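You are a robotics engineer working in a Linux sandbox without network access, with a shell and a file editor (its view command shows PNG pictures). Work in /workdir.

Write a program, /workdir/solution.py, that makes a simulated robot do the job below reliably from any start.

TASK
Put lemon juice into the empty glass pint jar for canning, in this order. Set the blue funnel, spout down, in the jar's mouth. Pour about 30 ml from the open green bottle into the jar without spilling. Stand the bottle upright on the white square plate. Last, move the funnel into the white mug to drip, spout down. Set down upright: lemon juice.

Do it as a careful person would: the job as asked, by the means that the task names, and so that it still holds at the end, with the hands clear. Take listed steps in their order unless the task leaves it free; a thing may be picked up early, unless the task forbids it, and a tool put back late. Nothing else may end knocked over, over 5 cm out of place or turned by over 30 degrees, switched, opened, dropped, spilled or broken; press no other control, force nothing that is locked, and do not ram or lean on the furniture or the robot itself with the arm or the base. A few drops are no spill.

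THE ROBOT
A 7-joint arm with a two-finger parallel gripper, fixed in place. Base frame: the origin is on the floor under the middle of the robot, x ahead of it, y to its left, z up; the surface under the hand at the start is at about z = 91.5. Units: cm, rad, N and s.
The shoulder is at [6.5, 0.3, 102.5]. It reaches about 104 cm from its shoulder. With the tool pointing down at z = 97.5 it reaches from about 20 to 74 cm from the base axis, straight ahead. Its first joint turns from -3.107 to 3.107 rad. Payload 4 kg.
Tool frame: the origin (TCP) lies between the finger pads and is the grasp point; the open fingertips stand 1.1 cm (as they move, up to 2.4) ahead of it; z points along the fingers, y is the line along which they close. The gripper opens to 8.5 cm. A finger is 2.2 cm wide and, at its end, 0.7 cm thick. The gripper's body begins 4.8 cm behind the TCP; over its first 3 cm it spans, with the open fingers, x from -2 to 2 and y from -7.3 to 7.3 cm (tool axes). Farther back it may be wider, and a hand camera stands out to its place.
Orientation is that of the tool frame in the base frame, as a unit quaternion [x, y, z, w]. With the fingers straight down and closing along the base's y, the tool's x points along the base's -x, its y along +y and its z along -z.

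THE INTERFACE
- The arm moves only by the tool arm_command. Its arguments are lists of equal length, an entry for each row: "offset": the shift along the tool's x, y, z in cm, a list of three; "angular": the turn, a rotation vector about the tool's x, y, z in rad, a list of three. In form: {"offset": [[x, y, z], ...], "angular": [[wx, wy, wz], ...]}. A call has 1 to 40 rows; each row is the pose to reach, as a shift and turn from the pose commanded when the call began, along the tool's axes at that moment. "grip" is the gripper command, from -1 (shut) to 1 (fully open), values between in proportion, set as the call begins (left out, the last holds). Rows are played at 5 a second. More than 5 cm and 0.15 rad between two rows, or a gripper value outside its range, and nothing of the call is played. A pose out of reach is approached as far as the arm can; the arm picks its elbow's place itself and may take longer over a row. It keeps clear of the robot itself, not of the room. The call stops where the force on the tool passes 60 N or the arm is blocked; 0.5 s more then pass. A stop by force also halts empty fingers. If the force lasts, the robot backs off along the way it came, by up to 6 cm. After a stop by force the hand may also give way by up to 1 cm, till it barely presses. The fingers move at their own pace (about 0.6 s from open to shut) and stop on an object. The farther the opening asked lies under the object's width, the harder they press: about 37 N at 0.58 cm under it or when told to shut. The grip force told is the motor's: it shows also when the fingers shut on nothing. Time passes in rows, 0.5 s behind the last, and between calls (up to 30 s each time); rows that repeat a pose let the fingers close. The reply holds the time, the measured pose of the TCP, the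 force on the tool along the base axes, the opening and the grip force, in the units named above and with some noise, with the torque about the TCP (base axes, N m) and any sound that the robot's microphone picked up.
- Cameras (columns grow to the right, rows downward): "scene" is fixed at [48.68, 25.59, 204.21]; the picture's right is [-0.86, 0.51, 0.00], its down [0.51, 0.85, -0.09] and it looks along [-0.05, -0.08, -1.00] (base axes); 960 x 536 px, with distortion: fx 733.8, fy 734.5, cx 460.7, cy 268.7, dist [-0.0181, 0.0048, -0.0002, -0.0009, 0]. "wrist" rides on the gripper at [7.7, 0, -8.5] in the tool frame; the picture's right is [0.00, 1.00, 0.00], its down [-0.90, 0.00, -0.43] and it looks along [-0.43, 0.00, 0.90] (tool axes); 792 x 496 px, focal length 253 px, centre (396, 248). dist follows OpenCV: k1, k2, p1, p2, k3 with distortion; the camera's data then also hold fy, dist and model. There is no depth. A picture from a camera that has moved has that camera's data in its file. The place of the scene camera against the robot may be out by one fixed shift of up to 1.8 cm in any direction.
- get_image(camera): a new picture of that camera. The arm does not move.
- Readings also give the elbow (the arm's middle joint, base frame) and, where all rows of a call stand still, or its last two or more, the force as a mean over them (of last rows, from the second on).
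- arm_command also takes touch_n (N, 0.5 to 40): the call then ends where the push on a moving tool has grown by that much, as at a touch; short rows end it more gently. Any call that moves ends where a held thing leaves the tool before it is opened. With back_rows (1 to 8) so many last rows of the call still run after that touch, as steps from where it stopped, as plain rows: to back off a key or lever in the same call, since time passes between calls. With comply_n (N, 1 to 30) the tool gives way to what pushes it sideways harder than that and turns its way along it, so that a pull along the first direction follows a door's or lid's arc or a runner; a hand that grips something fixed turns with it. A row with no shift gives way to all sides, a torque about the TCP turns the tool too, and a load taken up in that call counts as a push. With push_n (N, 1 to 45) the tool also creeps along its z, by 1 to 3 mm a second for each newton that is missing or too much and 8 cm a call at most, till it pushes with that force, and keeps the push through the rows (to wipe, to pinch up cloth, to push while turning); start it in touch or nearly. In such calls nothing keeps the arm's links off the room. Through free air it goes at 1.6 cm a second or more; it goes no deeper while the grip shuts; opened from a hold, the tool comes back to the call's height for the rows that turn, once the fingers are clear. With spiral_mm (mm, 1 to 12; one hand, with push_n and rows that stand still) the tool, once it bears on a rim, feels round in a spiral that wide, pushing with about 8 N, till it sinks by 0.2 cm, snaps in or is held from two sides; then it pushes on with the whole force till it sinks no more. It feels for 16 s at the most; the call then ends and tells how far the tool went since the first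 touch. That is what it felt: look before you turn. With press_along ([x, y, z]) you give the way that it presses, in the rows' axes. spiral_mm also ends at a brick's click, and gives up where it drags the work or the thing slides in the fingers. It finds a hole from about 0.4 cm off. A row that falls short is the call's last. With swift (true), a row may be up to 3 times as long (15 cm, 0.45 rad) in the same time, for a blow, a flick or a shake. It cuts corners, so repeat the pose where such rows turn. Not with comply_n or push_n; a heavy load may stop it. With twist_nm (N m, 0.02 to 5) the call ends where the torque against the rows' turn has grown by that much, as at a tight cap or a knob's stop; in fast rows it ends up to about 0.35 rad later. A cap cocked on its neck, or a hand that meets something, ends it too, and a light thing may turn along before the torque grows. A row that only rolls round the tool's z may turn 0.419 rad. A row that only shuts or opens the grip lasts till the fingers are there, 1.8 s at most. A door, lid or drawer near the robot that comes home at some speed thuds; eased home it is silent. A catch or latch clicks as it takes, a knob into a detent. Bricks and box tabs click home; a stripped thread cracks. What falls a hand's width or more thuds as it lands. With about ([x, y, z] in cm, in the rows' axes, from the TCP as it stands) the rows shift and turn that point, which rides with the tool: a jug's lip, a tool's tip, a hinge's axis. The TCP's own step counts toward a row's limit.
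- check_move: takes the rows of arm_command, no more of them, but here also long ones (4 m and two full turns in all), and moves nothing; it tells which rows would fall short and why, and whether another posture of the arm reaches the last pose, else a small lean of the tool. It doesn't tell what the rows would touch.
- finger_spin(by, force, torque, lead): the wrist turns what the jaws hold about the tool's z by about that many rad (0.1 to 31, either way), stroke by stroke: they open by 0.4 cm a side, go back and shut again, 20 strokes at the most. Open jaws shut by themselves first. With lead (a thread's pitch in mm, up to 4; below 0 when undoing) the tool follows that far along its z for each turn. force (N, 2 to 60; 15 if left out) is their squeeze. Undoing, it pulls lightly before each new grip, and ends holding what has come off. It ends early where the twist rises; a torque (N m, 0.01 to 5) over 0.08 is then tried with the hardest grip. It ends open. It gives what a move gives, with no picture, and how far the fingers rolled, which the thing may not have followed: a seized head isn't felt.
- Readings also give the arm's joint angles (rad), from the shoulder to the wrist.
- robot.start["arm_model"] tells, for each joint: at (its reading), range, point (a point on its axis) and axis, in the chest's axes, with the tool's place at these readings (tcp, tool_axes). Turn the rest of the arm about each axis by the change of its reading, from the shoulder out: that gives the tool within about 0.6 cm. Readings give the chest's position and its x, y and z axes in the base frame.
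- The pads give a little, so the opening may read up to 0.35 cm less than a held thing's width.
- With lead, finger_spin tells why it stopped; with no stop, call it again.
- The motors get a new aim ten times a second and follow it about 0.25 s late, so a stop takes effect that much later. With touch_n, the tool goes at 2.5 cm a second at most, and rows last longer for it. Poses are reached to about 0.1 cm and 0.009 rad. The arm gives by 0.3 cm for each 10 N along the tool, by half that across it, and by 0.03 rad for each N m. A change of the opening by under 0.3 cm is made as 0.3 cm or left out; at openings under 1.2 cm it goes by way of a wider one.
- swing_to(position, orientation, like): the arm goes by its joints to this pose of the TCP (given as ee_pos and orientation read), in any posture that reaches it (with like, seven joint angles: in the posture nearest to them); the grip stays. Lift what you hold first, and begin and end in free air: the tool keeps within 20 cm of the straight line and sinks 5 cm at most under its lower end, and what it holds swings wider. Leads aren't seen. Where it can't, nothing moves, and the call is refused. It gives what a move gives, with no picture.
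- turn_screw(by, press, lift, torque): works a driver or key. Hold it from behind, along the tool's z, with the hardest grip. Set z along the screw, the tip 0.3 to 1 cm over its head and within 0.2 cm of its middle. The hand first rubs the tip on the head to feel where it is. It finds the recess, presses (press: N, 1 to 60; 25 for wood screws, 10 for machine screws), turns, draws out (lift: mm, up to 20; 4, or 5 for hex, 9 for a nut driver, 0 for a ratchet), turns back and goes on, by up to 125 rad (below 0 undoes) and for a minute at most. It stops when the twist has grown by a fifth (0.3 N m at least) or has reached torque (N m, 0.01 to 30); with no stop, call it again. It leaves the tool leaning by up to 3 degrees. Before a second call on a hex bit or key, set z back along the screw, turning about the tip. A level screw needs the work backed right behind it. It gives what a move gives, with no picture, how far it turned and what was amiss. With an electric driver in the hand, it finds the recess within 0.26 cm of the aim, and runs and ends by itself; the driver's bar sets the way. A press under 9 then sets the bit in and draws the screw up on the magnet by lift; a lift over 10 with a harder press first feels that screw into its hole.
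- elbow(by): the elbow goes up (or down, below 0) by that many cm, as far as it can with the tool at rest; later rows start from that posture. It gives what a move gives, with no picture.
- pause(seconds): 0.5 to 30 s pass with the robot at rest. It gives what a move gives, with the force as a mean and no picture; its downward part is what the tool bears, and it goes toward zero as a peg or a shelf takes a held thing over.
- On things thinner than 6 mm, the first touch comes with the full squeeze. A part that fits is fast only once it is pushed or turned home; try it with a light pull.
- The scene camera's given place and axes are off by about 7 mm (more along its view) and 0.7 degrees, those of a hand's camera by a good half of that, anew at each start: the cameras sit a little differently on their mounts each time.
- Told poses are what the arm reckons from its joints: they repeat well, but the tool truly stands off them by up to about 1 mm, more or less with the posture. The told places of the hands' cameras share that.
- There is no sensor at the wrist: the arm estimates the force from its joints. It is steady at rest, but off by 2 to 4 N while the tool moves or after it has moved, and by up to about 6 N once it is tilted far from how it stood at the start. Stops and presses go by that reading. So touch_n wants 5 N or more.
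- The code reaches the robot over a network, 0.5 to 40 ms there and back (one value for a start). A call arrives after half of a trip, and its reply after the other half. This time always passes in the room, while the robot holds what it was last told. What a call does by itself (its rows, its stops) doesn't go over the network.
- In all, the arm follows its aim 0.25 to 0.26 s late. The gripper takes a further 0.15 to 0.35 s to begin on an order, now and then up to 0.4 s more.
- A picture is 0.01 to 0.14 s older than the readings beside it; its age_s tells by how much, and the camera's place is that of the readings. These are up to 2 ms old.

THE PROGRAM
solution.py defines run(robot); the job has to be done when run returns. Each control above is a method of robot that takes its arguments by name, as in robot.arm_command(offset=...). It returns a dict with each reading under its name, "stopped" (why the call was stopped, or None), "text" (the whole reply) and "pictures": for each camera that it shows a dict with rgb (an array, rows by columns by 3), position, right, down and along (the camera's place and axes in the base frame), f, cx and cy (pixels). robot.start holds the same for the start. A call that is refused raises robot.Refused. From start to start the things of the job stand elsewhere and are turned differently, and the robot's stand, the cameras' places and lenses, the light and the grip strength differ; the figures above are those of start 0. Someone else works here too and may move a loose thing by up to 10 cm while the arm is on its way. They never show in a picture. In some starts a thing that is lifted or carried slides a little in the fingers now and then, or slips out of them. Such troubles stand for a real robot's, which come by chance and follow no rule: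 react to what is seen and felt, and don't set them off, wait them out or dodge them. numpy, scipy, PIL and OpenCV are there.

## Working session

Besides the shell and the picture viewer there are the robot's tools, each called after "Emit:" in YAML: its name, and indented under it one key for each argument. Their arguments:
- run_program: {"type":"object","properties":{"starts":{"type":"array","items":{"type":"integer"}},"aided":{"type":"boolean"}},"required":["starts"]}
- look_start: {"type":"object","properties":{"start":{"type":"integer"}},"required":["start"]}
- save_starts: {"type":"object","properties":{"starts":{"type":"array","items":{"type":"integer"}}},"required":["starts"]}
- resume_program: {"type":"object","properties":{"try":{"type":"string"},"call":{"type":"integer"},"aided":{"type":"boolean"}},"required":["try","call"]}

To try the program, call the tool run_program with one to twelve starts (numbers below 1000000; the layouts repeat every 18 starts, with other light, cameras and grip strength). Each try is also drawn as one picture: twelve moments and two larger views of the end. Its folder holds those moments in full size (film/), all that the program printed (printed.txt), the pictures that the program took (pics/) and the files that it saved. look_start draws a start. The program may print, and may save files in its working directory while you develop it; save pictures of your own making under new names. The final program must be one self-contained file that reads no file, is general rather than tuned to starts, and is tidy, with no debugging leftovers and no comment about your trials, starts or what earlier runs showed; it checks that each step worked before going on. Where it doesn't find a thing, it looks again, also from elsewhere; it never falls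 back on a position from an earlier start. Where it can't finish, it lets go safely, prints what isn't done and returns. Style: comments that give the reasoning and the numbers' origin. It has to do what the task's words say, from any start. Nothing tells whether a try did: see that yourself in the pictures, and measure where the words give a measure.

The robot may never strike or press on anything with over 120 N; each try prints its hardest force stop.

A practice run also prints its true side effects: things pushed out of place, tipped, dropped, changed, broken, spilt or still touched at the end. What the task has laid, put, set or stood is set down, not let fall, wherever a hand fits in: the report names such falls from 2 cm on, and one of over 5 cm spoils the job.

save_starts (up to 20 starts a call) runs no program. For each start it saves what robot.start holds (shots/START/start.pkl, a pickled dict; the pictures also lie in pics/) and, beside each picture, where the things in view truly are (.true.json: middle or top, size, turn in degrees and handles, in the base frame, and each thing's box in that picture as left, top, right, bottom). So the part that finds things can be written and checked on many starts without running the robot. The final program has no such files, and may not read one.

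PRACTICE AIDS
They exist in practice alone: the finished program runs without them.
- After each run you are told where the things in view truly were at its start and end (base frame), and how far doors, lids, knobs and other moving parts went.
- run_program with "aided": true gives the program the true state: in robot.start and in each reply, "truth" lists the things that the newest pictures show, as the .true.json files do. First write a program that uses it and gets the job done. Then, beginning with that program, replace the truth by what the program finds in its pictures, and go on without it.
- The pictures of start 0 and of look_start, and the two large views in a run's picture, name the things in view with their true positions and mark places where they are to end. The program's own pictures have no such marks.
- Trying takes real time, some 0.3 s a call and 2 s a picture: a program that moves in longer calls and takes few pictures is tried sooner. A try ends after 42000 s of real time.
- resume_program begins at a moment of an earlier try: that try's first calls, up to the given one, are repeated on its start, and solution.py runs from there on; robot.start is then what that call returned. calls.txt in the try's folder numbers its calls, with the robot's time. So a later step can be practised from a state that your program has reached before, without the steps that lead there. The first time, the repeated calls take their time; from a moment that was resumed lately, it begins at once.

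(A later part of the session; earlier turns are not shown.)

```bash
cd /workdir/dev; cat src/c_plan.py
```

```text
# ---------------------------------------------------------------------------------------------- planning

def box(x, y, z):
    """Points, 2 cm apart at most, on the faces of a box given by its three spans."""
    axes = [np.linspace(low, high, int((high - low) / 2) + 2) for low, high in (x, y, z)]
    points = np.stack(np.meshgrid(*axes), -1).reshape(-1, 3)
    return points[np.isin(points[:, 0], x).astype(int) + np.isin(points[:, 1], y) + np.isin(points[:, 2], z) >= 2]


def hand_body(opening):
    """Points on the hand in the tool frame: the told sizes, and the rest measured in scene pictures."""
    half, tip = opening / 2, np.interp(opening, [0, 5, 8.5], [2.4, 2.1, 1.1])
    knuckle = np.interp(opening, [0, 8.5], [6.6, 7.4])
    finger = np.r_[box((-1.1, 1.1), (half, half + 0.7), (-1.2, tip)),
                   box((-1.4, 1.4), (half, half + 2.0), (-3.5, -2.0)),
                   box((-2.0, 2.0), (3.0, knuckle), (-9.7, -4.5))]
    wrist = [circle(4.7, z, 10) for z in np.arange(-30, -13, 3.0)]
    return np.vstack([finger, finger * [1, -1, 1], circle(3.8, -8, 12), circle(3.8, -11, 12), *wrist,
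                      box((-5.5, -3.5), (-2.0, 2.0), (-12.0, -8.5)),        # the block under the hand
                      box((6.5, 9.5), (-2.5, 2.5), (-11.0, -8.5)),          # the camera
                      box((4.5, 7.7), (-4.8, 4.8), (-17.0, -13.5))])        # the housing behind it


FUNNEL_BODY = np.r_[circle(FUNNEL_R, 0, 20), circle(SPOUT_R, -FUNNEL_H, 10)]
BOTTLE_BODY = np.vstack([circle(np.interp(z, BOTTLE_Z, BOTTLE_OUTSIDE), z, 12)
                         for z in np.r_[0:17:2.5, 17:BOTTLE_H:0.6]])


class Room:
    """Where things stand, and how far a point is from them."""

    # Upright cylinders (radius, height) that enclose each thing; the mug's takes in its handle.
    HULLS = {"jar": [(4.5, JAR_H)], "mug": [(7.7, MUG_H)], "berries": [(8.0, 23.0)], "plate": [(12.5, PLATE_H)],
             "bottle": [(BOTTLE_R, 19.0), (3.3, 21.0), (2.0, BOTTLE_H)]}
    POST = (-6.0, 17.0, 4.0, 250.0)     # the scene camera's post on the robot's stand
    RIGHT_LIMIT = -42.0                 # the canning pot stands beyond this y

    def __init__(self):
        self.xy = {}            # name -> place on the counter
        self.funnel = None      # pose of the middle of the funnel's rim
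        self.stove = None       # y of the stove's back

    def but(self, funnel=None, **places):
        """The room as it would be with some things elsewhere."""
        room = Room()
        room.xy, room.funnel, room.stove = {**self.xy, **places}, funnel or self.funnel, self.stove
        return room

    def funnel_in(self, vessel):
        height = self.funnel.p[2] - COUNTER
        return abs(height - SEATS.get(vessel, np.inf)) < 1.0 and lean(self.funnel.R[:, 2]) < 15

    def gap(self, points, skip=(), floor=2.0):
        """The least distance from the points to anything; floor allows for flat clutter on the counter."""
        cylinders = [(*xy, radius, COUNTER + height) for name, xy in self.xy.items() if name not in skip
                     for radius, height in self.HULLS[name]] + [self.POST]
        if "funnel" not in skip:
            top = self.funnel.p[2] + FUNNEL_R * np.sin(np.radians(lean(self.funnel.R[:, 2])))
            cylinders.append((*self.funnel.p[:2], FUNNEL_R, top))
        x, y, z = np.reshape(points, (-1, 3)).T
        outside = [(np.hypot(x - cx, y - cy) - radius, z - top) for cx, cy, radius, top in cylinders]
        # The ledge on top of the stove's back stands out by 1 cm.
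        outside.append((self.stove - 1.0 - y, z - COUNTER - STOVE_H))
        gaps = [np.where((a > 0) & (b > 0), np.hypot(a, b), np.maximum(a, b)).min() for a, b in outside]
        return min(*gaps, z.min() - COUNTER - floor, y.min() - self.RIGHT_LIMIT)

    def sweep(self, body, poses, **options):
        return self.gap(np.array([pose.carry(body) for pose in poses]), **options)


class Chain:
    """The arm's joints, to rehearse paths: left to itself, the arm takes the smallest joint steps."""

    LINK_R = 6.0        # encloses the links round the lines between the joints

    def __init__(self, start):
        model, chest = start["arm_model"], Pose(np.array(start["chest position"]), np.array(start["chest axes"]).T)
        self.zero, self.limits = np.array(model["at"]), np.array(model["range"])
        self.points = chest.carry(np.array(model["point"]))
        self.axes = np.array([unit(chest.R @ axis) for axis in model["axis"]])
        self.tool = chest @ Pose(np.array(model["tcp"]), np.array(model["tool_axes"]).T)

    def place(self, angles):
        """The tool's pose, and a point on and the direction of each joint's axis."""
        link, points, axes = Pose(np.zeros(3), np.eye(3)), [], []
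        turns = Rotation.from_rotvec(self.axes * (angles - self.zero)[:, None]).as_matrix()
        for point, axis, rotation in zip(self.points, self.axes, turns):
            points.append(link.carry(point))
            axes.append(link.R @ axis)
            link = link @ Pose(point - rotation @ point, rotation)
        return link @ self.tool, np.array(points), np.array(axes)

    def rehearse(self, angles, poses, room):
        """The angles after the poses, and how near (rad) a joint came to a limit; None if the arm cannot follow."""
        angles, links, spare = np.array(angles, float), [], np.inf
        for pose in poses:
            for _ in range(2):
                tool, points, axes = self.place(angles)
                miss = np.r_[(pose.p - tool.p) / 100, Rotation.from_matrix(pose.R @ tool.R.T).as_rotvec()]
                step = np.linalg.pinv(np.r_[np.cross(axes, tool.p - points).T / 100, axes.T]) @ miss
                angles += step
                spare = min(spare, (angles - self.limits[:, 0]).min(), (self.limits[:, 1] - angles).min())
                if abs(step).max() > 0.3 or spare < 0.04:
                    return None
            links += [np.linspace(points[1], points[3], 8)[3:], np.linspace(points[3], points[5], 8)]
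        return (angles, spare) if room.gap(np.vstack(links)) > self.LINK_R else None


def overhead(start, goal, z):
    """Up to the height z, across, and down to the goal."""
    return [start, start.at_height(max(z, start.p[2])), goal.at_height(max(z, goal.p[2])), goal]


def effort(a, b):
    """The cost of turning the hand: a quarter turn is worth 1 cm of gap."""
    return Rotation.from_matrix(a.R.T @ b.R).magnitude() / (np.pi / 2)


def pinch(funnel, bearing, flip):
    """The tool's pose with the fingers astride the funnel's wall, at this bearing round its rim."""
    wall = turn(UP, bearing) @ turn([0, 1, 0], FUNNEL_WALL)
    across, down = flip * wall[:, 0], -wall[:, 2]
    # The TCP sits on the rim, so the fingertips end 2.4 cm down the wall and stay above a vessel's lip.
    return funnel @ Pose((FUNNEL_R - 0.24) * heading(bearing), np.c_[np.cross(across, down), across, down])


# ---------------------------------------------------------------------------------------------- pouring

AMOUNT, ENOUGH = 30.0, 26.0     # the amount asked for, and the least that is not topped up
ROW = 0.2                       # s per row
CARRY = 10.5                    # the bottle's foot is kept above the mug and the salt jar
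# Gripped at this height and pitch, the bottle shows its collar, its juice and its label to the camera.
BOTTLE_GRIP = Pose(15.3 * UP, tool_axes(0, 5))
POURING_BODY = np.r_[BOTTLE_BODY, BOTTLE_GRIP.carry(hand_body(7.0))]
SLICES = np.linspace(BOTTLE_Z[0], BOTTLE_H, 240)
SLICE_R = np.interp(SLICES, BOTTLE_Z, BOTTLE_INSIDE)


def volume(level):
    return float(np.interp(level, SLICES, np.cumsum(np.pi * SLICE_R ** 2) * (SLICES[1] - SLICES[0])))


def capacity(tilt, head=0.0):
    """What the tilted bottle holds with the juice standing this far over its lip."""
    cos, sin = np.cos(np.radians(tilt)), np.sin(np.radians(tilt))
    surface = BOTTLE_H * cos - SLICE_R[-1] * sin + np.asarray(head)[..., None]
    chord = np.clip((SLICES * cos - surface) / (sin * SLICE_R), -1, 1)
    return np.sum(SLICE_R ** 2 * (np.arccos(chord) - chord * np.sqrt(1 - chord ** 2)), -1) * (SLICES[1] - SLICES[0])


def outflow(juice, tilts):
    """What runs out while the bottle passes these tilts, a row each.

    The rate, 21 ml/s at 1 cm of head and about in proportion to it, is fitted to measured pours.
    """
    heads, left = np.linspace(0, 2, 11), juice
    for tilt in np.interp(np.arange(0, len(tilts) - 1, 0.25), np.arange(len(tilts)), tilts):
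        left -= ROW / 4 * 21.0 * np.interp(left, capacity(tilt, heads), heads) ** 1.07
    return juice - left


def dip(juice, wanted):
    """The tilts, a row each, of a short dip that pours the wanted amount.

    A slow trickle creeps back along the neck and splashes, so the bottle goes briskly some 4 degrees past
    the tilt at which it begins to run. It is righted while it still runs, which also makes the amount
    depend less on knowing that tilt exactly.
    """
    onset = brentq(lambda tilt: capacity(tilt) - juice, 40, 110)
    hold = max(2, round(wanted / 2.0) - 1)

    def tilts(past):
        return onset + np.r_[-5.0, -0.5, [past] * hold, -2.0, -8.0, -10.0]

    return tilts(brentq(lambda past: outflow(juice, tilts(past)) - wanted, 0, 7.5))


def pouring_pose(rim, yaw, side, tilt):
    """The bottle's pose at a tilt about its x, which heads along yaw, on the way to pouring into the funnel."""
    axes = turn(UP, yaw) @ turn([1, 0, 0], side * tilt)
    toward = -side * heading(yaw + 90)
    lip = np.array([0, -side * MOUTH_R, BOTTLE_H])
    # The stream falls in an arc: from 1 cm short of the middle it passes through the funnel's throat.
    short = np.interp(tilt, [0, 55], [11.5, 1.0])
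    # The lip is as low as the funnel's rim allows under the bottle and the hand, and the counter under the foot.
    body = (POURING_BODY - lip) @ axes.T - short * toward
    over_funnel = np.hypot(body[:, 0], body[:, 1]) < FUNNEL_R + 0.7
    height = max(rim[2] + 0.8 - body[over_funnel, 2].min(initial=0.0),
                 COUNTER + CARRY - ((BOTTLE_BODY - lip) @ axes[2]).min())
    return Pose(np.r_[rim[:2], height] - short * toward - axes @ lip, axes)


# ---------------------------------------------------------------------------------------------- routes

# One way to do a move: the poses to pass, the least gap to things on the way, and a cost in cm of gap.
Route = namedtuple("Route", "poses gap cost way", defaults=[None])
HIGH = COUNTER + 36.0           # at this height the empty hand passes over the bottle and the stove's back
OPEN, ASTRIDE = 8.5, 3.0        # openings: the widest, and for going astride the funnel's wall
# Gripped from above at the collar, the bottle has the fingertips just over its shoulder.
NECK_GRIP = Pose(23.9 * UP, tool_axes(0, 90))


class Planner:
    """Chooses routes for the arm from given joint angles in a given room.

    Each method returns a Route, or None. Given then, a function of the planner at a route's end and of that
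    route, only routes are taken from which then finds a way on.
    """

    def __init__(self, chain, room, angles, pose=None):
        self.chain, self.room, self.angles = chain, room, np.array(angles, float)
        self.start = pose or chain.place(self.angles)[0]

    def best(self, routes, then=None):
        """Gap counts up to 4 cm, and joints that come within 0.35 rad of a limit count against a route."""
        rehearsed = []
        for route in sorted((route._replace(cost=route.cost + 4.0 - min(route.gap, 4.0))
                             for route in routes if route.gap > 0.3), key=lambda route: route.cost):
            if len(rehearsed) >= (24 if then else 1) and route.cost >= min(r.cost for r, _ in rehearsed):
                break
            result = self.chain.rehearse(self.angles, through(route.poses), self.room)
            if result is not None:
                rehearsed.append((route._replace(cost=route.cost + 12 * max(0.35 - result[1], 0)), result[0]))
        found = []
        for route, angles in sorted(rehearsed, key=lambda pair: pair[0].cost):
            following = then(Planner(self.chain, self.room, angles, route.poses[-1]), route) if then else route
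            if following is not None:
                found.append(route._replace(cost=route.cost + following.cost, gap=min(route.gap, following.gap))
                             if then else route)
                if not then or len(found) == 4:
                    break
        return min(found, key=lambda route: route.cost, default=None)

    def approaches(self, grasp, back, lift, opening, skip, floor, cost=0.0):
        """Ways for the empty hand: poses[3] is a look from back cm before the grasp, poses[4] the grasp."""
        hand, before = hand_body(opening), grasp.backed(back)
        last = [grasp, grasp.shifted(lift * UP)]
        gap = self.room.sweep(hand, through([before, before] + last, step=2.0), skip=skip, floor=floor)
        if gap < 0:
            return []
        # High up, the wrist cannot bend the hand far down, so a lower way is offered too.
        ways = [overhead(self.start, before, z) for z in (before.p[2] + 6.0, HIGH)]
        return [Route(way + last, min(gap, self.room.sweep(hand, through(way), floor=floor) + 1.0),
                      cost + extra + effort(self.start, grasp)) for way, extra in zip(ways, (0.3, 0.0))]

    def loaded_gap(self, body, grasp, opening, poses, skip):
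        """The least gap of the hand and of the body that it holds, on a way through the poses."""
        points = np.r_[hand_body(opening), grasp.inverse().carry(body)]
        return self.room.sweep(points, through(poses), skip=skip, floor=-5.0)

    def take_funnel(self, vessel):
        funnel = self.room.funnel
        skip = ("funnel",) + tuple(name for name in SEATS if self.room.funnel_in(name))
        routes = [route for bearing in range(0, 360, 15) for flip in (1, -1)
                  for route in self.approaches(pinch(funnel, bearing, flip), 7.0, 4.5, ASTRIDE, skip, -2.0)]
        return self.best(routes, lambda then, route: then.carry_funnel(funnel.inverse() @ route.poses[4], vessel))

    def carry_funnel(self, grasp, vessel):
        """poses[2] is a look at the vessel's mouth, poses[4] is over it, and poses[5] has the funnel seated."""
        xy, routes = self.room.xy[vessel], []
        for yaw in range(0, 360, 15):
            seated = upright(xy, SEATS[vessel], yaw) @ grasp
            over = seated.shifted(4.3 * UP)     # the spout goes 2.2 cm into the jar and 2.9 cm into the mug
            # With the camera half way to the mouth, the funnel no longer hides it.
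            look = over.shifted(np.r_[xy - over.carry(CAMERA)[:2], 0] / 2)
            for rise in (0.0, 4.5, 12.0, 16.5):
                z = over.p[2] + rise
                poses = overhead(self.start, look, z)[:3] + [over.at_height(z), over, seated]
                gap = min(self.loaded_gap(FUNNEL_BODY, grasp, 0.4, poses[1:3], ("funnel",)) + 0.8,
                          self.loaded_gap(FUNNEL_BODY, grasp, 0.4, poses[2:], ("funnel", vessel)))
                routes.append(Route(poses + [seated.backed(7.0)], gap, effort(self.start, seated) + rise / 4))
                if gap > 2.0:
                    break
        return self.best(routes)

    def take_bottle(self, then):
        xy = self.room.xy["bottle"]
        return self.best([route for yaw in range(-30, 151, 5) for back in (10.0, 7.0) for route in self.approaches(
            upright(xy, 0, yaw) @ BOTTLE_GRIP, back, 1.0, OPEN, ("bottle",), 6.0, cost=(10.0 - back) / 3)], then)

    def carries(self, grasp, poses, skip, way=None):
        """Ways to carry the bottle upright to the first of the poses, which becomes poses[3], and through the rest."""
        gap, routes = self.loaded_gap(BOTTLE_BODY, grasp, 7.0, poses, ("bottle",) + skip), []
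        for foot in (CARRY, RIM_IN_JAR + 2.0) if gap > 0 else ():
            path = overhead(self.start, poses[0], COUNTER + foot + grasp.p[2])
            across = self.loaded_gap(BOTTLE_BODY, grasp, 7.0, path[1:3], ("bottle",))
            routes.append(Route(path + poses[1:], min(gap + 1.0, across + 0.5) if across > 0.5 and gap > 0.2 else 0,
                                effort(self.start, poses[0]) + (foot - CARRY) / 8, way))
        return routes

    def pour(self, grasp, deepest):
        """The route's way is the heading and the side to pour from."""
        tilts, routes = np.linspace(0, deepest, 15), []
        for way in ((yaw, side) for yaw in range(0, 151, 10) for side in (1, -1)):
            poses = [pouring_pose(self.room.funnel.p, *way, tilt) @ grasp for tilt in tilts]
            # The poses keep clear of the funnel and its jar by design.
            routes += self.carries(grasp, poses + poses[:1], ("funnel", "jar"), way)
        return self.best(routes, lambda then, _: then.stand_bottle(grasp, self.room.xy["plate"], PLATE_FLOOR))

    def stand_bottle(self, grasp, xy, height):
        """poses[4] has the bottle standing at this place."""
        goals = [upright(xy, height, yaw) @ grasp for yaw in range(-30, 151, 10)]
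        return self.best([route for goal in goals for route in self.carries(
            grasp, [goal.shifted(3.0 * UP), goal, goal.backed(7.0)], ("plate",))])

    def serve(self, pouring):
        """The way to the bottle, from which it can be poured (if that is to be done) and stood on the plate."""
        if pouring:
            return self.take_bottle(lambda then, _: then.pour(BOTTLE_GRIP, 88.0))
        return self.take_bottle(lambda then, _: then.stand_bottle(BOTTLE_GRIP, self.room.xy["plate"], PLATE_FLOOR))

    def shift_bottle(self, xy):
        """The way to take the bottle by its neck and to carry it low to this place, where poses[7] stands it."""
        here, routes = self.room.xy["bottle"], []
        for yaw in range(-90, 91, 30):
            grip = upright((0, 0), -COUNTER, yaw) @ NECK_GRIP
            goal = upright(xy, 0) @ grip
            for route in self.approaches(upright(here, 0) @ grip, 7.0, 3.0, 6.0, ("bottle",), 6.0):
                poses = route.poses + [goal.shifted(3.0 * UP), goal, goal.backed(7.0)]
                gap = self.loaded_gap(BOTTLE_BODY, grip, 3.0, poses[5:], ("bottle", "plate"))
                routes.append(route._replace(poses=poses, gap=min(route.gap, gap)))
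        return self.best(routes)
```

```bash
cd /workdir/dev; cat src/d_job.py
```

```text
# ---------------------------------------------------------------------------------------------- the arm

class Arm:
    """Moves given as poses in the base frame. A move that is stopped or falls short raises Trouble."""

    def __init__(self, robot):
        self.robot, self.reading = robot, robot.start
        self.mount = np.zeros(6)

    @property
    def pose(self):
        return Pose(np.array(self.reading["ee_pos"], float), Rotation.from_quat(self.reading["orientation"]).as_matrix())

    @property
    def opening(self):
        return self.reading["opening"]

    def play(self, poses, **options):
        """Play the poses as rows and tell why that was stopped, if it was."""
        for first in range(0, len(poses), 40):
            steps = [self.pose.inverse() @ pose for pose in poses[first:first + 40]]
            self.reading = self.robot.arm_command(
                offset=[step.p.tolist() for step in steps],
                angular=[Rotation.from_matrix(step.R).as_rotvec().tolist() for step in steps], **options)
            if self.reading["stopped"]:
                return self.reading["stopped"]
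        return None

    def rows(self, poses, **options):
        stopped = self.play(poses, **options)
        if stopped or np.linalg.norm(self.pose.p - poses[-1].p) > 1.0:
            raise Trouble(f"a move did not arrive ({stopped or 'out of reach'})")

    def move(self, *poses, step=3.0, swing=6.0, **options):
        """Go through the poses, resting for a row at each so that no corner is cut."""
        rows = []
        for a, b in zip((self.pose,) + poses, poses):
            rows += between(a, b, step, swing) + [b]
        self.rows(rows, **options)

    def lower(self, goal, force):
        """Creep to the goal and tell how far above it something was touched, or None if nothing was."""
        stopped = self.play(between(self.pose, goal, step=0.3), touch_n=force)
        return self.pose.p[2] - goal.p[2] if stopped else None

    def grip(self, opening):
        self.play([self.pose] * 4, grip=grip_order(opening))

    def pause(self, seconds):
        self.reading = self.robot.pause(seconds=seconds)

    def look(self):
        return View(self.robot.get_image(camera="wrist")["pictures"]["wrist"], self.mount)


def grip_order(opening):
    return opening / OPEN * 2 - 1


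# ---------------------------------------------------------------------------------------------- the job

OPEN = 8.5
HIGH = COUNTER + 36.0           # at this height the empty hand passes over the bottle and the stove's back
# Where the hand looks from (x, y, yaw, pitch). From the first, the arm is out of the scene camera's way.
LOOKOUTS = [(30, -4, 0, 55), (30, 16, 10, 55), (50, 16, 30, 60), (48, -4, -20, 60)]
OTHER_LOOKOUTS = [(30, -4, 0, 55), (38, 22, 30, 45), (58, 10, 10, 50), (40, -14, -15, 65)]
ELBOW_UP = [0.0, -0.5, 0.0, 1.7, 0.0, 1.1, 0.0]     # a posture with every joint far from its limits
# Gripped from above at the collar, the fingertips stay over the shoulder.
NECK_GRIP = Pose(23.9 * UP, tool_axes(0, 90))


class Job:
    def __init__(self, robot):
        self.robot, self.arm, self.chain, self.room = robot, Arm(robot), Chain(robot.start), Room()
        self.calibrated = False
        self.views = []                 # the wrist views of the last survey
        self.scene_shift = np.zeros(2)  # corrects the scene camera's told place
        self.poured = 0.0
        self.held = None                # the name of what is in the hand
        self.grasp = None               # the tool's pose in the frame of what it holds
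        self.taken_from = None          # the tool's pose when it took that

    # ---- looking

    def scene(self):
        return View(self.robot.get_image(camera="scene")["pictures"]["scene"]).shifted(self.scene_shift)

    def survey(self, lookouts):
        """Look round with the empty hand and find everything anew."""
        arm, room = self.arm, self.room
        poses = [Pose(np.array([x, y, HIGH + 2.5]), tool_axes(yaw, pitch)) for x, y, yaw, pitch in lookouts]
        arm.move(arm.pose.at_height(max(arm.pose.p[2], HIGH + 2.5)))
        arm.grip(OPEN)
        arm.reading = self.robot.swing_to(position=poses[0].p.tolist(), like=ELBOW_UP,
                                          orientation=Rotation.from_matrix(poses[0].R).as_quat().tolist())
        scene, self.views = self.scene(), [arm.look()]
        for pose in poses[1:]:
            arm.move(pose, step=4.0)
            self.views.append(arm.look())

        self.find_funnel()
        seen = spot("funnel", [scene], Chart(room.funnel.p, 10.0), room.funnel.p[2] - COUNTER)
        if not self.calibrated and seen is not None and apart(seen, room.funnel.p) < 4.0:
            self.scene_shift = self.scene_shift + room.funnel.p[:2] - seen
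            scene = scene.shifted(room.funnel.p[:2] - seen)
        if room.stove is None:
            room.stove = stove_side(self.views)

        views = self.views + [scene]
        for name in ("bottle", "plate", "berries", "mug", "jar"):
            if self.funnel_in(name):
                room.xy[name] = room.funnel.p[:2]
                continue
            avoid = [room.funnel.p, room.xy["bottle"], room.xy["mug"]] if name == "jar" else []
            xy = spot(name, views, avoid=avoid)
            if xy is None and name != "berries":
                raise Trouble(f"the {name} was not found")
            if xy is not None:
                room.xy[name] = xy
        collar = spot("collar", self.views, Chart(room.xy["bottle"], 4.0, cell=0.1))
        if collar is None:
            raise Trouble("the bottle does not stand upright")
        room.xy["bottle"] = collar

    def find_funnel(self):
        """Fit the funnel to the survey's views; while it stands on the counter, that calibrates the camera."""
        heights = (FUNNEL_H, RIM_IN_MUG, RIM_IN_JAR)
        ratings = [rate("funnel", self.views, height=height) for height in heights]
        best = int(np.argmax([score for _, score in ratings]))
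        guess = upright(ratings[best][0], heights[best])
        if self.calibrated:
            fit = fit_outline(self.views, FUNNEL_SHAPE, guess, (1.5, 1.0, 8.0))
        else:
            fit = fit_outline(self.views, FUNNEL_SHAPE, guess, (1.5, 0.05, 0.3), mount=np.zeros(6))
        if np.sum(fit.support > 0.6) < 2:
            raise Trouble("the funnel was not found")
        self.room.funnel = fit.pose
        if not self.calibrated:
            self.arm.mount = fit.mount
            self.views = [view.mounted(fit.mount) for view in self.views]

    def funnel_in(self, vessel):
        height = {"jar": RIM_IN_JAR, "mug": RIM_IN_MUG}.get(vessel, np.inf)
        return abs(self.room.funnel.p[2] - COUNTER - height) < 1.0 and lean(self.room.funnel.R[:, 2]) < 15

    def bottle_on_plate(self):
        # The plate's flat floor reaches 6.5 cm from its middle.
        return apart(self.room.xy["bottle"], self.room.xy["plate"]) < 6.5 - BOTTLE_R

    # ---- choosing a way

    def best(self, routes):
        """The best route that the arm can follow from where it is, or None.

        Gap counts up to 4 cm, and joints that come within 0.35 rad of a limit count against a route.
        """
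        best, best_cost = None, np.inf
        for cost, k in sorted((route.cost - min(route.gap, 4.0), k) for k, route in enumerate(routes) if route.gap > 0.4):
            if cost >= best_cost:
                break
            spare = self.chain.rehearse(self.arm.reading["joint angles"], through(routes[k].poses), self.room)
            cost += 12 * max(0.35 - spare, 0)
            if spare > 0 and cost < best_cost:
                best, best_cost = routes[k], cost
        return best

    def choose(self, routes, what):
        route = self.best(routes)
        if route is None:
            raise Trouble(f"there is no clear way to {what}")
        return route

    def carrying_gap(self, body, poses, skip):
        """The least gap of the hand and of the body that it holds, on a way through the poses."""
        rows = through(poses)
        return min(self.room.sweep(hand_body(self.arm.opening), rows, skip=skip),
                   self.room.sweep(self.grasp.inverse().carry(body), rows, skip=skip, floor=-4.0))

    # ---- the funnel

    def approaches(self, grasp, back, lift, opening, skip, floor, cost=0.0):
        """Ways for the empty hand to a look from back cm before a grasp, to the grasp, and up by lift."""
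        start, hand, before = self.arm.pose, hand_body(opening), grasp.backed(back)
        last = [before, grasp, grasp.shifted(lift * UP)]
        gap = self.room.sweep(hand, through([before] + last, step=2.0), skip=skip, floor=floor)
        if gap < 0:
            return []
        # High up, the wrist cannot bend the hand far down, so lower ways are offered too.
        ways = [overhead(start, before, z) for z in (before.p[2] + 4.0, before.p[2] + 12.0, HIGH)]
        return [Route(way + last[1:], min(gap, self.room.sweep(hand, through(way)[:-2], floor=floor) + 1.0),
                      cost + effort(start, grasp) - 0.1 * k) for k, way in enumerate(ways)]

    def pinches(self):
        skip = ("funnel",) + tuple(name for name in ("jar", "mug") if self.funnel_in(name))
        return [route for bearing in range(0, 360, 15) for flip in (1, -1)
                for route in self.approaches(pinch(self.room.funnel, bearing, flip), 7.0, 14.0, 3.0, skip, -2.0)]

    def take_funnel(self):
        arm, room = self.arm, self.room
        poses = self.choose(self.pinches(), "the funnel").poses
        arm.move(*poses[1:4], grip=grip_order(3.0))

        view = arm.look()
        fit = fit_outline([view], FUNNEL_SHAPE, room.funnel, (1.0, 0.3, 2.0), reaches=(25, 12, 6, 3))
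        if fit.support[0] < 0.45 or apart(fit.pose.p, room.funnel.p) > 1.2:
            raise Trouble("the funnel has been moved")
        if not self.calibrated:
            # A near view together with the far ones tells the camera's shift from its turn.
            fit = fit_outline(self.views + [view], FUNNEL_SHAPE, room.funnel, (1.5, 0.05, 0.3), mount=arm.mount)
            arm.mount, self.calibrated = fit.mount, True
        grasp = poses[4].shifted(fit.pose.p - room.funnel.p)
        room.funnel = fit.pose
        arm.move(grasp.backed(4.0))
        arm.move(grasp, step=0.5, touch_n=8.0)
        arm.grip(0.0)
        self.held, self.taken_from, self.grasp = "funnel", arm.pose, room.funnel.inverse() @ arm.pose
        # A short lift shows whether it is held, before it is high enough to fall far.
        arm.move(arm.pose.shifted(1.5 * UP), step=0.5)
        self.see_held_funnel(arm.look())
        arm.move(arm.pose.shifted(3.0 * UP), step=1.0)

    def see_held_funnel(self, view):
        """Measure how the funnel sits in the fingers."""
        guess = self.arm.pose @ self.grasp.inverse()
        fit = fit_outline([view], FUNNEL_SHAPE, guess, (0.7, 0.7, 8.0), reaches=(30, 20, 12, 6, 3))
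        # The wall holds the pads 0.4 cm apart.
        if self.arm.opening < 0.15 or fit.support[0] < 0.45:
            raise Trouble("the funnel is not properly in the fingers")
        self.grasp = fit.pose.inverse() @ self.arm.pose

    def funnel_routes(self, vessel, seat, look):
        """Ways to carry the funnel to a vessel; with look, by way of a view from straight above its mouth."""
        arm, xy, routes = self.arm, self.room.xy[vessel], []
        over = seat + 2.7 + 1.5     # the spout goes 2.2 cm into the jar and 2.9 cm into the mug
        for yaw in range(0, 360, 15):
            goal = upright(xy, seat, yaw) @ self.grasp
            above = goal.shifted((over - seat) * UP)
            first = above.shifted(np.r_[xy - above.carry(CAMERA)[:2], 0] / 2)
            for height in (over, JAR_H + FUNNEL_H + 2.5, BOTTLE_H + FUNNEL_H + 2.5):
                z = above.p[2] + max(height - over, 0)
                poses = overhead(arm.pose, first, z)[:3] + [above.at_height(z), above, goal, goal.backed(5.0)]
                gap = min(self.carrying_gap(FUNNEL_BODY, poses[1:4], ("funnel", vessel)),
                          self.carrying_gap(FUNNEL_BODY, poses[3:6], ("funnel", vessel)))
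                routes.append(Route(poses, gap, effort(arm.pose, goal) + (z - above.p[2]) / 5))
        return routes

    def move_funnel(self, vessel):
        arm, room = self.arm, self.room
        seat = {"jar": RIM_IN_JAR, "mug": RIM_IN_MUG}[vessel]
        self.take_funnel()
        for _ in range(3):
            poses = self.choose(self.funnel_routes(vessel, seat, look=True), f"the {vessel}").poses
            arm.move(*poses[1:3], step=2.0, swing=5.0)
            view = arm.look()
            self.see_held_funnel(view)
            others = [xy for name, xy in room.xy.items() if name in ("jar", "mug", "bottle") and name != vessel]
            xy = spot(vessel, [view], Chart(room.xy[vessel], 1.5 + MUG_R * 2, cell=0.1), avoid=others)
            if xy is None:
                raise Trouble(f"the {vessel} is no longer there")
            room.xy[vessel] = xy
            if apart(xy, view.place) < 1.5:
                break
        else:
            raise Trouble(f"the {vessel} does not stay in its place")

        def seated():
            funnel = poses[5] @ self.grasp.inverse()
            return Pose(upright(room.xy[vessel], seat).p, along(funnel.p, funnel.R[:, 2]).R.T @ funnel.R) @ self.grasp

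        rise = poses[4].p - poses[5].p
        arm.move(seated().at_height(poses[3].p[2]), seated().shifted(rise), step=1.5)
        self.see_held_funnel(arm.look())
        arm.move(seated().shifted(rise), step=1.0, swing=3.0)
        touched = arm.lower(seated().shifted(-0.1 * UP), force=5.0)
        if touched is not None and touched > 1.0:
            raise Trouble(f"the spout did not go into the {vessel}")
        self.release()

    # ---- the bottle

    def side_grasps(self, xy):
        return [route for yaw in range(-60, 181, 5) for back in (10.0, 7.0) for route in self.approaches(
            upright(xy, 0, yaw) @ BOTTLE_GRIP, back, CARRY, OPEN, ("bottle",), 6.0, cost=(10.0 - back) / 3)]

    def take_bottle(self, poses, opening):
        """Go to the fourth pose, look at the collar, and grip the bottle as the fifth does."""
        arm, room = self.arm, self.room
        arm.move(*poses[1:4], grip=grip_order(opening))
        collar = collar_in(arm.look(), upright(room.xy["bottle"], COLLAR_Z), 1.5)
        if collar is None:
            raise Trouble("the bottle has been moved")
        grasp = poses[4].shifted(np.r_[collar[:2] - room.xy["bottle"], 0])
        room.xy["bottle"] = collar[:2]
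        arm.move(grasp.backed(6.0))
        arm.move(grasp, step=0.5, touch_n=8.0)
        arm.grip(0.0)
        foot = PLATE_FLOOR if apart(collar, room.xy["plate"]) < PLATE_R else 0.0
        yaw = np.degrees(np.arctan2(arm.pose.R[0, 1], -arm.pose.R[1, 1])) * -1
        self.held, self.taken_from, self.grasp = "bottle", arm.pose, upright(collar, foot, yaw).inverse() @ arm.pose

    def see_held_bottle(self):
        """Measure how the bottle sits in the fingers; gives the view and the bottle's pose."""
        view, tool = self.arm.look(), self.arm.pose
        bottle = bottle_in_hand(view, tool @ self.grasp.inverse(), self.squash()) if self.arm.opening > 6.0 else None
        if bottle is None:
            raise Trouble("the bottle is not properly in the fingers")
        self.grasp = bottle.inverse() @ tool
        return view, bottle

    def squash(self):
        return self.arm.opening / (2 * BOTTLE_R)

    def juice(self):
        """The millilitres in the bottle, held upright."""
        for _ in range(3):
            self.arm.pause(1.5)     # lets the juice come to rest
            level = juice_level(*self.see_held_bottle(), self.squash())
            if level is not None:
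                return volume(level)
        raise Trouble("the juice level cannot be seen")

    def carry_routes(self, goals):
        """Ways to carry the bottle upright to the first of each list of poses, and on through the rest."""
        arm, routes = self.arm, []
        for poses, skip in goals:
            rest = self.carrying_gap(BOTTLE_BODY, poses, ("bottle",) + skip)
            for foot in (CARRY, RIM_IN_JAR + 2.0):
                way = overhead(arm.pose, poses[0], COUNTER + foot + self.grasp.p[2])
                gap = min(rest, self.carrying_gap(BOTTLE_BODY, way[1:], ("bottle",)))
                routes.append(Route(way + poses[1:], gap, effort(arm.pose, poses[0]) + (foot - CARRY) / 8))
        return routes

    def go_to_funnel(self, deepest):
        """Carry the bottle to the funnel; gives the heading and the side from which to pour."""
        room = self.room
        for _ in range(3):
            ways = [(yaw, side) for yaw in range(-60, 181, 10) for side in (1, -1)]
            tilts = np.linspace(0, deepest, 12)
            goals = [([pouring_pose(room.funnel.p, *way, tilt) @ self.grasp for tilt in tilts], ()) for way in ways]
            routes = self.carry_routes(goals)
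            route = self.choose(routes, "pour")
            self.arm.move(*route.poses[1:4], step=1.5, swing=4.0)
            return ways[[r is route for r in routes].index(True) // 2]

    def pour(self):
        arm, room = self.arm, self.room
        juice = self.juice()
        way = self.go_to_funnel(dip(juice - AMOUNT, AMOUNT).max())

        def poses(tilts):
            return [pouring_pose(room.funnel.p, *way, tilt) @ self.grasp for tilt in tilts]

        juice = self.juice()
        for _ in range(5):
            if self.poured >= ENOUGH:
                return
            tilts = dip(juice, AMOUNT - 1.0 - self.poured)
            arm.rows(through([arm.pose] + poses(np.linspace(0, tilts[0], 22)) + poses(tilts[:1]), step=2.0))
            arm.pause(1.0)
            arm.look()
            arm.move(*poses(tilts[:1]))
            arm.rows(poses(tilts[1:]))
            arm.pause(1.5)      # lets the last drop fall into the funnel
            arm.rows(through([arm.pose] + poses(np.linspace(tilts[-1], 0, 20)), step=2.0))
            before, juice = juice, self.juice()
            self.poured += before - juice
        raise Trouble("too little juice comes out")

    def bottle_to_plate(self):
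        arm, room = self.arm, self.room
        goals = []
        for yaw in range(-60, 121, 10):
            goal = upright(room.xy["plate"], PLATE_FLOOR, yaw) @ self.grasp
            goals.append(([goal.shifted(3.0 * UP), goal, goal.backed(8.0)], ("plate",)))
        poses = self.choose(self.carry_routes(goals), "the plate").poses
        before = self.grasp
        arm.move(*poses[1:4], step=1.5, swing=4.0)
        self.see_held_bottle()
        self.set_down(poses[4] @ before.inverse() @ self.grasp)

    def serve(self):
        """Take the bottle, pour what is still missing, and stand it on the plate."""
        arm = self.arm
        self.take_bottle(self.choose(self.side_grasps(self.room.xy["bottle"]), "the bottle").poses, OPEN)
        arm.move(arm.pose.shifted(1.0 * UP), step=0.4)
        self.see_held_bottle()
        if self.poured < ENOUGH:
            self.pour()
        self.bottle_to_plate()

    # ---- letting go

    def set_down(self, goal):
        """Stand what is held where the tool's pose goal puts it, feeling for the surface, and let go."""
        self.arm.move(goal.shifted(1.0 * UP), step=0.8, swing=3.0)
        if self.arm.lower(goal.shifted(-1.0 * UP), force=6.0) is None:
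            raise Trouble("nothing was felt under what is held")
        self.release()

    def release(self):
        arm = self.arm
        arm.grip(2.0 if self.held == "funnel" else OPEN)
        self.held = None
        arm.move(arm.pose.backed(7.0), step=1.0)

    def recover(self):
        """Put back what is held and draw the hand away."""
        raise SystemExit

    # ---- the order of things

    def next_step(self):
        if self.poured < ENOUGH and not self.funnel_in("jar"):
            return lambda: self.move_funnel("jar")
        if self.poured < ENOUGH or not self.bottle_on_plate():
            return self.serve
        if not self.funnel_in("mug"):
            return lambda: self.move_funnel("mug")
        return None


CAMERA = np.array([7.7, 0.0, -8.5])


def run(robot):
    job = Job(robot)
    for _ in range(5):
        try:
            job.survey(LOOKOUTS)
            step = job.next_step()
            if step is None:
                print(f"Done: {job.poured:.0f} ml poured.")
                return
            step()
        except Trouble as trouble:
            print(trouble)
            return
```

```bash
cd /workdir; ls dev runs; cat dev/t_plan.py; cat dev/common.py; cat dev/t_spot.py | head -40
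```

```text
dev:
build.sh
cal.py
cal0.npy
common.py
e1.py
e2.py
e3.py
e4.py
e5.py
e6.py
e7.py
e7b.py
e8.py
fill.py
flow0.py
hand.py
iktest.py
kin.py
lev0.py
lev1.py
lib0.py
mont.py
prof.py
src
t_plan.py
t_spot.py
vol.py

runs:
002_start0
003_start14
004_start14
005_start14
006_start14
007_start14
008_start14
009_start0
009_start1
009_start10
009_start11
009_start2
009_start3
009_start4
009_start5
009_start6
009_start7
009_start8
009_start9
import sys,time,os; sys.path.insert(0,'/workdir/dev')
from t_spot import tr, C
for f in 'a_head b_see c_plan'.split(): exec(open(f'/workdir/dev/src/{f}.py').read())
LOOKOUTS = [(30, -4, 0, 55), (30, 16, 10, 55), (50, 16, 30, 60), (48, -4, -20, 60)]
def yaw(P): return round(np.degrees(np.arctan2(P.R[1,2],P.R[0,2])))
def swv(P):
    ax=unit(P[5]-P[1]); r=unit(np.cross(ax,UP)); return np.degrees(np.arctan2((P[3]-P[1])@r,(P[3]-P[1])@np.cross(r,ax)))
def ik(ch,pose,sw,q):
    f=lambda q:(lambda t,P,W:np.r_[(t.p-pose.p)/30,Rotation.from_matrix(pose.R@t.R.T).as_rotvec(),np.radians(swv(P)-sw)])(*ch.place(q))
    r=least_squares(f,np.array(q,float),max_nfev=100); assert r.cost<1e-6; return (r.x+np.pi)%(2*np.pi)-np.pi
def setup(i):
    ch=Chain(C.load(i)); T=tr(i); room=Room()
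    room.stove=T['plate'][1]+37.7; room.xy={k:T[k] for k in('bottle','plate','mug','jar')}; room.xy['berries']=T['plate']+[19,-5]; room.funnel=upright(T['funnel'],FUNNEL_H)
    q=ch.rehearse([0.047,-0.515,0.141,1.539,0.012,1.503,0.101],through([Pose(np.array([x,y,130.]),tool_axes(a,b)) for x,y,a,b in LOOKOUTS]),room)[0]
    return ch,room,q
def end(ch,room,q,r): 
    a,sp=ch.rehearse(q,through(r.poses),room); return Planner(ch,room,a,r.poses[-1]),f'g{r.gap:.1f} s{sp:.2f}'
if __name__=='__main__':
  SW=float(os.environ.get('SW',35)); mode=os.environ.get('M','fb')
  for i in map(int,sys.argv[1:]) if sys.argv[1:] else range(18):
    t0=time.time(); ch,room,q=setup(i); s=f'{i:2d} '
    def funnel(room,v):
        r=Planner(ch,room,q).take_funnel(v)
        if r is None: return f'NO {v} '
        p,t=end(ch,room,q,r); r2=p.carry_funnel(room.funnel.inverse()@r.poses[4],v); _,t2=end(ch,room,p.angles,r2)
        return f'pinch {yaw(r.poses[4])} {t} {v} {yaw(r2.poses[5])} {t2} up{r2.poses[3].p[2]-r2.poses[4].p[2]:.0f} | '
    if 'f' in mode: s+=funnel(room,'jar')
    room=room.but(funnel=upright(room.xy['jar'],RIM_IN_JAR))
    if 'b' in mode:
        qs=ik(ch,Pose(np.array([50,5,128.]),tool_axes(70,10)),SW,eval(os.environ.get('Q','[.5,.3,.5,1.5,1.2,-1.3,-1]')))
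        r=Planner(ch,room,qs).serve(True)
        if r is None:
            s+='NOGRASP '
        else:
            p,t=end(ch,room,qs,r); r2=p.pour(BOTTLE_GRIP,88); p2,t2=end(ch,room,p.angles,r2); r3=p2.stand_bottle(BOTTLE_GRIP,room.xy['plate'],PLATE_FLOOR); _,t3=end(ch,room,p2.angles,r3)
            s+=f'grasp {yaw(r.poses[4])} {t} pour {r2.way} {t2} plate {yaw(r3.poses[4])} {t3} | '
    if 'f' in mode: s+=funnel(room.but(bottle=room.xy['plate']),'mug')
    print(s,round(time.time()-t0),flush=True)
  if 'b' in mode: print(qs,ch.place(qs)[1][3])
import numpy as np, cv2, json, pickle
from scipy.spatial.transform import Rotation as Rot
def load(i): return pickle.load(open(f'/workdir/shots/{i}/start.pkl','rb'))
def truth(i):
    T={}
    for c in ['scene','wrist']:
        for t in json.load(open(f'/workdir/shots/{i}/pics/000_{c}.true.json'))['things']: T[t['name']]=t
    return T
def camK(p):
    return np.array([[p['f'],0,p['cx']],[0,p.get('fy',p['f']),p['cy']],[0,0,1.]]), np.array(p.get('dist',[0,0,0,0,0]),float)
def camR(p): return np.array([p['right'],p['down'],p['along']],float)
def proj(p,X):
    K,d=camK(p); X=np.asarray(X,float).reshape(-1,3)
    Y=(X-np.array(p['position']))@camR(p).T
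    return cv2.projectPoints(Y,np.zeros(3),np.zeros(3),K,d)[0].reshape(-1,2)
def ray(p,uv):
    K,d=camK(p); n=cv2.undistortPoints(np.asarray(uv,float).reshape(-1,1,2),K,d).reshape(-1,2)
    return np.c_[n,np.ones(len(n))]@camR(p)
def onz(p,uv,z):
    r=ray(p,uv); c=np.array(p['position']); return c+r*((z-c[2])/r[:,2])[:,None]
def ony(p,uv,y):
    r=ray(p,uv); c=np.array(p['position']); return c+r*((y-c[1])/r[:,1])[:,None]
def tri(ps,uvs):
    A=np.zeros((3,3));b=np.zeros(3)
    for p,uv in zip(ps,uvs):
        r=ray(p,uv)[0]; r/=np.linalg.norm(r); M=np.eye(3)-np.outer(r,r); A+=M; b+=M@np.array(p['position'])
    return np.linalg.solve(A,b)
def loadpic(path):
    p=json.load(open(path[:-4]+'.json')); p['rgb']=cv2.imread(path)[:,:,::-1].copy(); return p
np.set_printoptions(precision=3,suppress=True,linewidth=160)
def corr(p,c):
    q=dict(p); R=camR(p); q['position']=np.array(p['position'])+c[:3]@R
    R2=Rot.from_rotvec(c[3:]).as_matrix().T@R; q['right'],q['down'],q['along']=R2; return q
def circ(c,r,z,n=120): t=np.linspace(0,2*np.pi,n,endpoint=False); return np.c_[c[0]+r*np.cos(t),c[1]+r*np.sin(t),np.full(n,z)]
def rz(p,uv,ax):
    r=ray(p,uv); c=np.array(p['position']); d=np.array(ax)-c[:2]
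    t=(r[:,:2]@d)/(r[:,:2]**2).sum(1); X=c+r*t[:,None]
    e=X[:,:2]-ax; s=np.sign(r[:,0]*e[:,1]-r[:,1]*e[:,0])
    return np.c_[s*np.linalg.norm(e,axis=1),X[:,2]-91.5].round(2)
def overlay(p,ctr,half,pts,size=540):
    u=proj(p,ctr)[0]; x0,y0=int(u[0]-half),int(u[1]-half); s=size/(2*half)
    im=cv2.warpAffine(p['rgb'][...,::-1].copy(),np.array([[s,0,-s*(x0-.5)-.5],[0,s,-s*(y0-.5)-.5]]),(size,size),flags=cv2.INTER_CUBIC)
    for P in pts:
        for u in (proj(p,P)-[x0,y0]+.5)*s-.5: cv2.circle(im,tuple(np.round(u).astype(int)),1,(0,0,255),-1)
    return im
import common as C, sys, time
exec(open('src/a_head.py').read()); exec(open('src/b_see.py').read())
N={'funnel':'canning funnel','bottle':'lemon juice bottle','jar':'pint jar'}
def tr(i):
    T=C.truth(i); o={k:np.array(T[v]['centre'][:2]) for k,v in N.items() if v in T}
    for k,t in T.items():
        if 'mug' in k: o['mug']=np.array(t['centre'][:2])-1.9*heading(t['yaw'])[:2]
        if 'plate' in k: o['plate']=np.array(t['centre'][:2])
        if 'gallon' in k: o['berries']=np.array(t['centre'][:2])
    return o
if __name__=='__main__':
  for n in sys.argv[1:]:
    print(n)
    for i in range(18 if n=='000_scene' else 12):
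        v=View(C.load(i)['pictures']['scene'] if n=='000_scene' else C.loadpic(f'../runs/009_start{i}/pics/{n}.png')); T=tr(i); s=f'{i:2d} '
        for k,kind in KINDS.items():
            if k not in T: continue
            sc=kind.score(WORK_AREA,v,kind.height)*v.shows(v.project(WORK_AREA.points(kind.height))); near=WORK_AREA.distance(T[k])<(6 if k in('plate','berries') else 4)
            xy,b=WORK_AREA.peak(sc*near); xo,o=WORK_AREA.peak(sc*(WORK_AREA.distance(T[k])>(12 if k in('plate','berries') else 6)))
            s+=f'{k[:3]} {b:.2f}/{o:.2f} e{apart(xy,T[k]):.1f} | '
        print(s)
```

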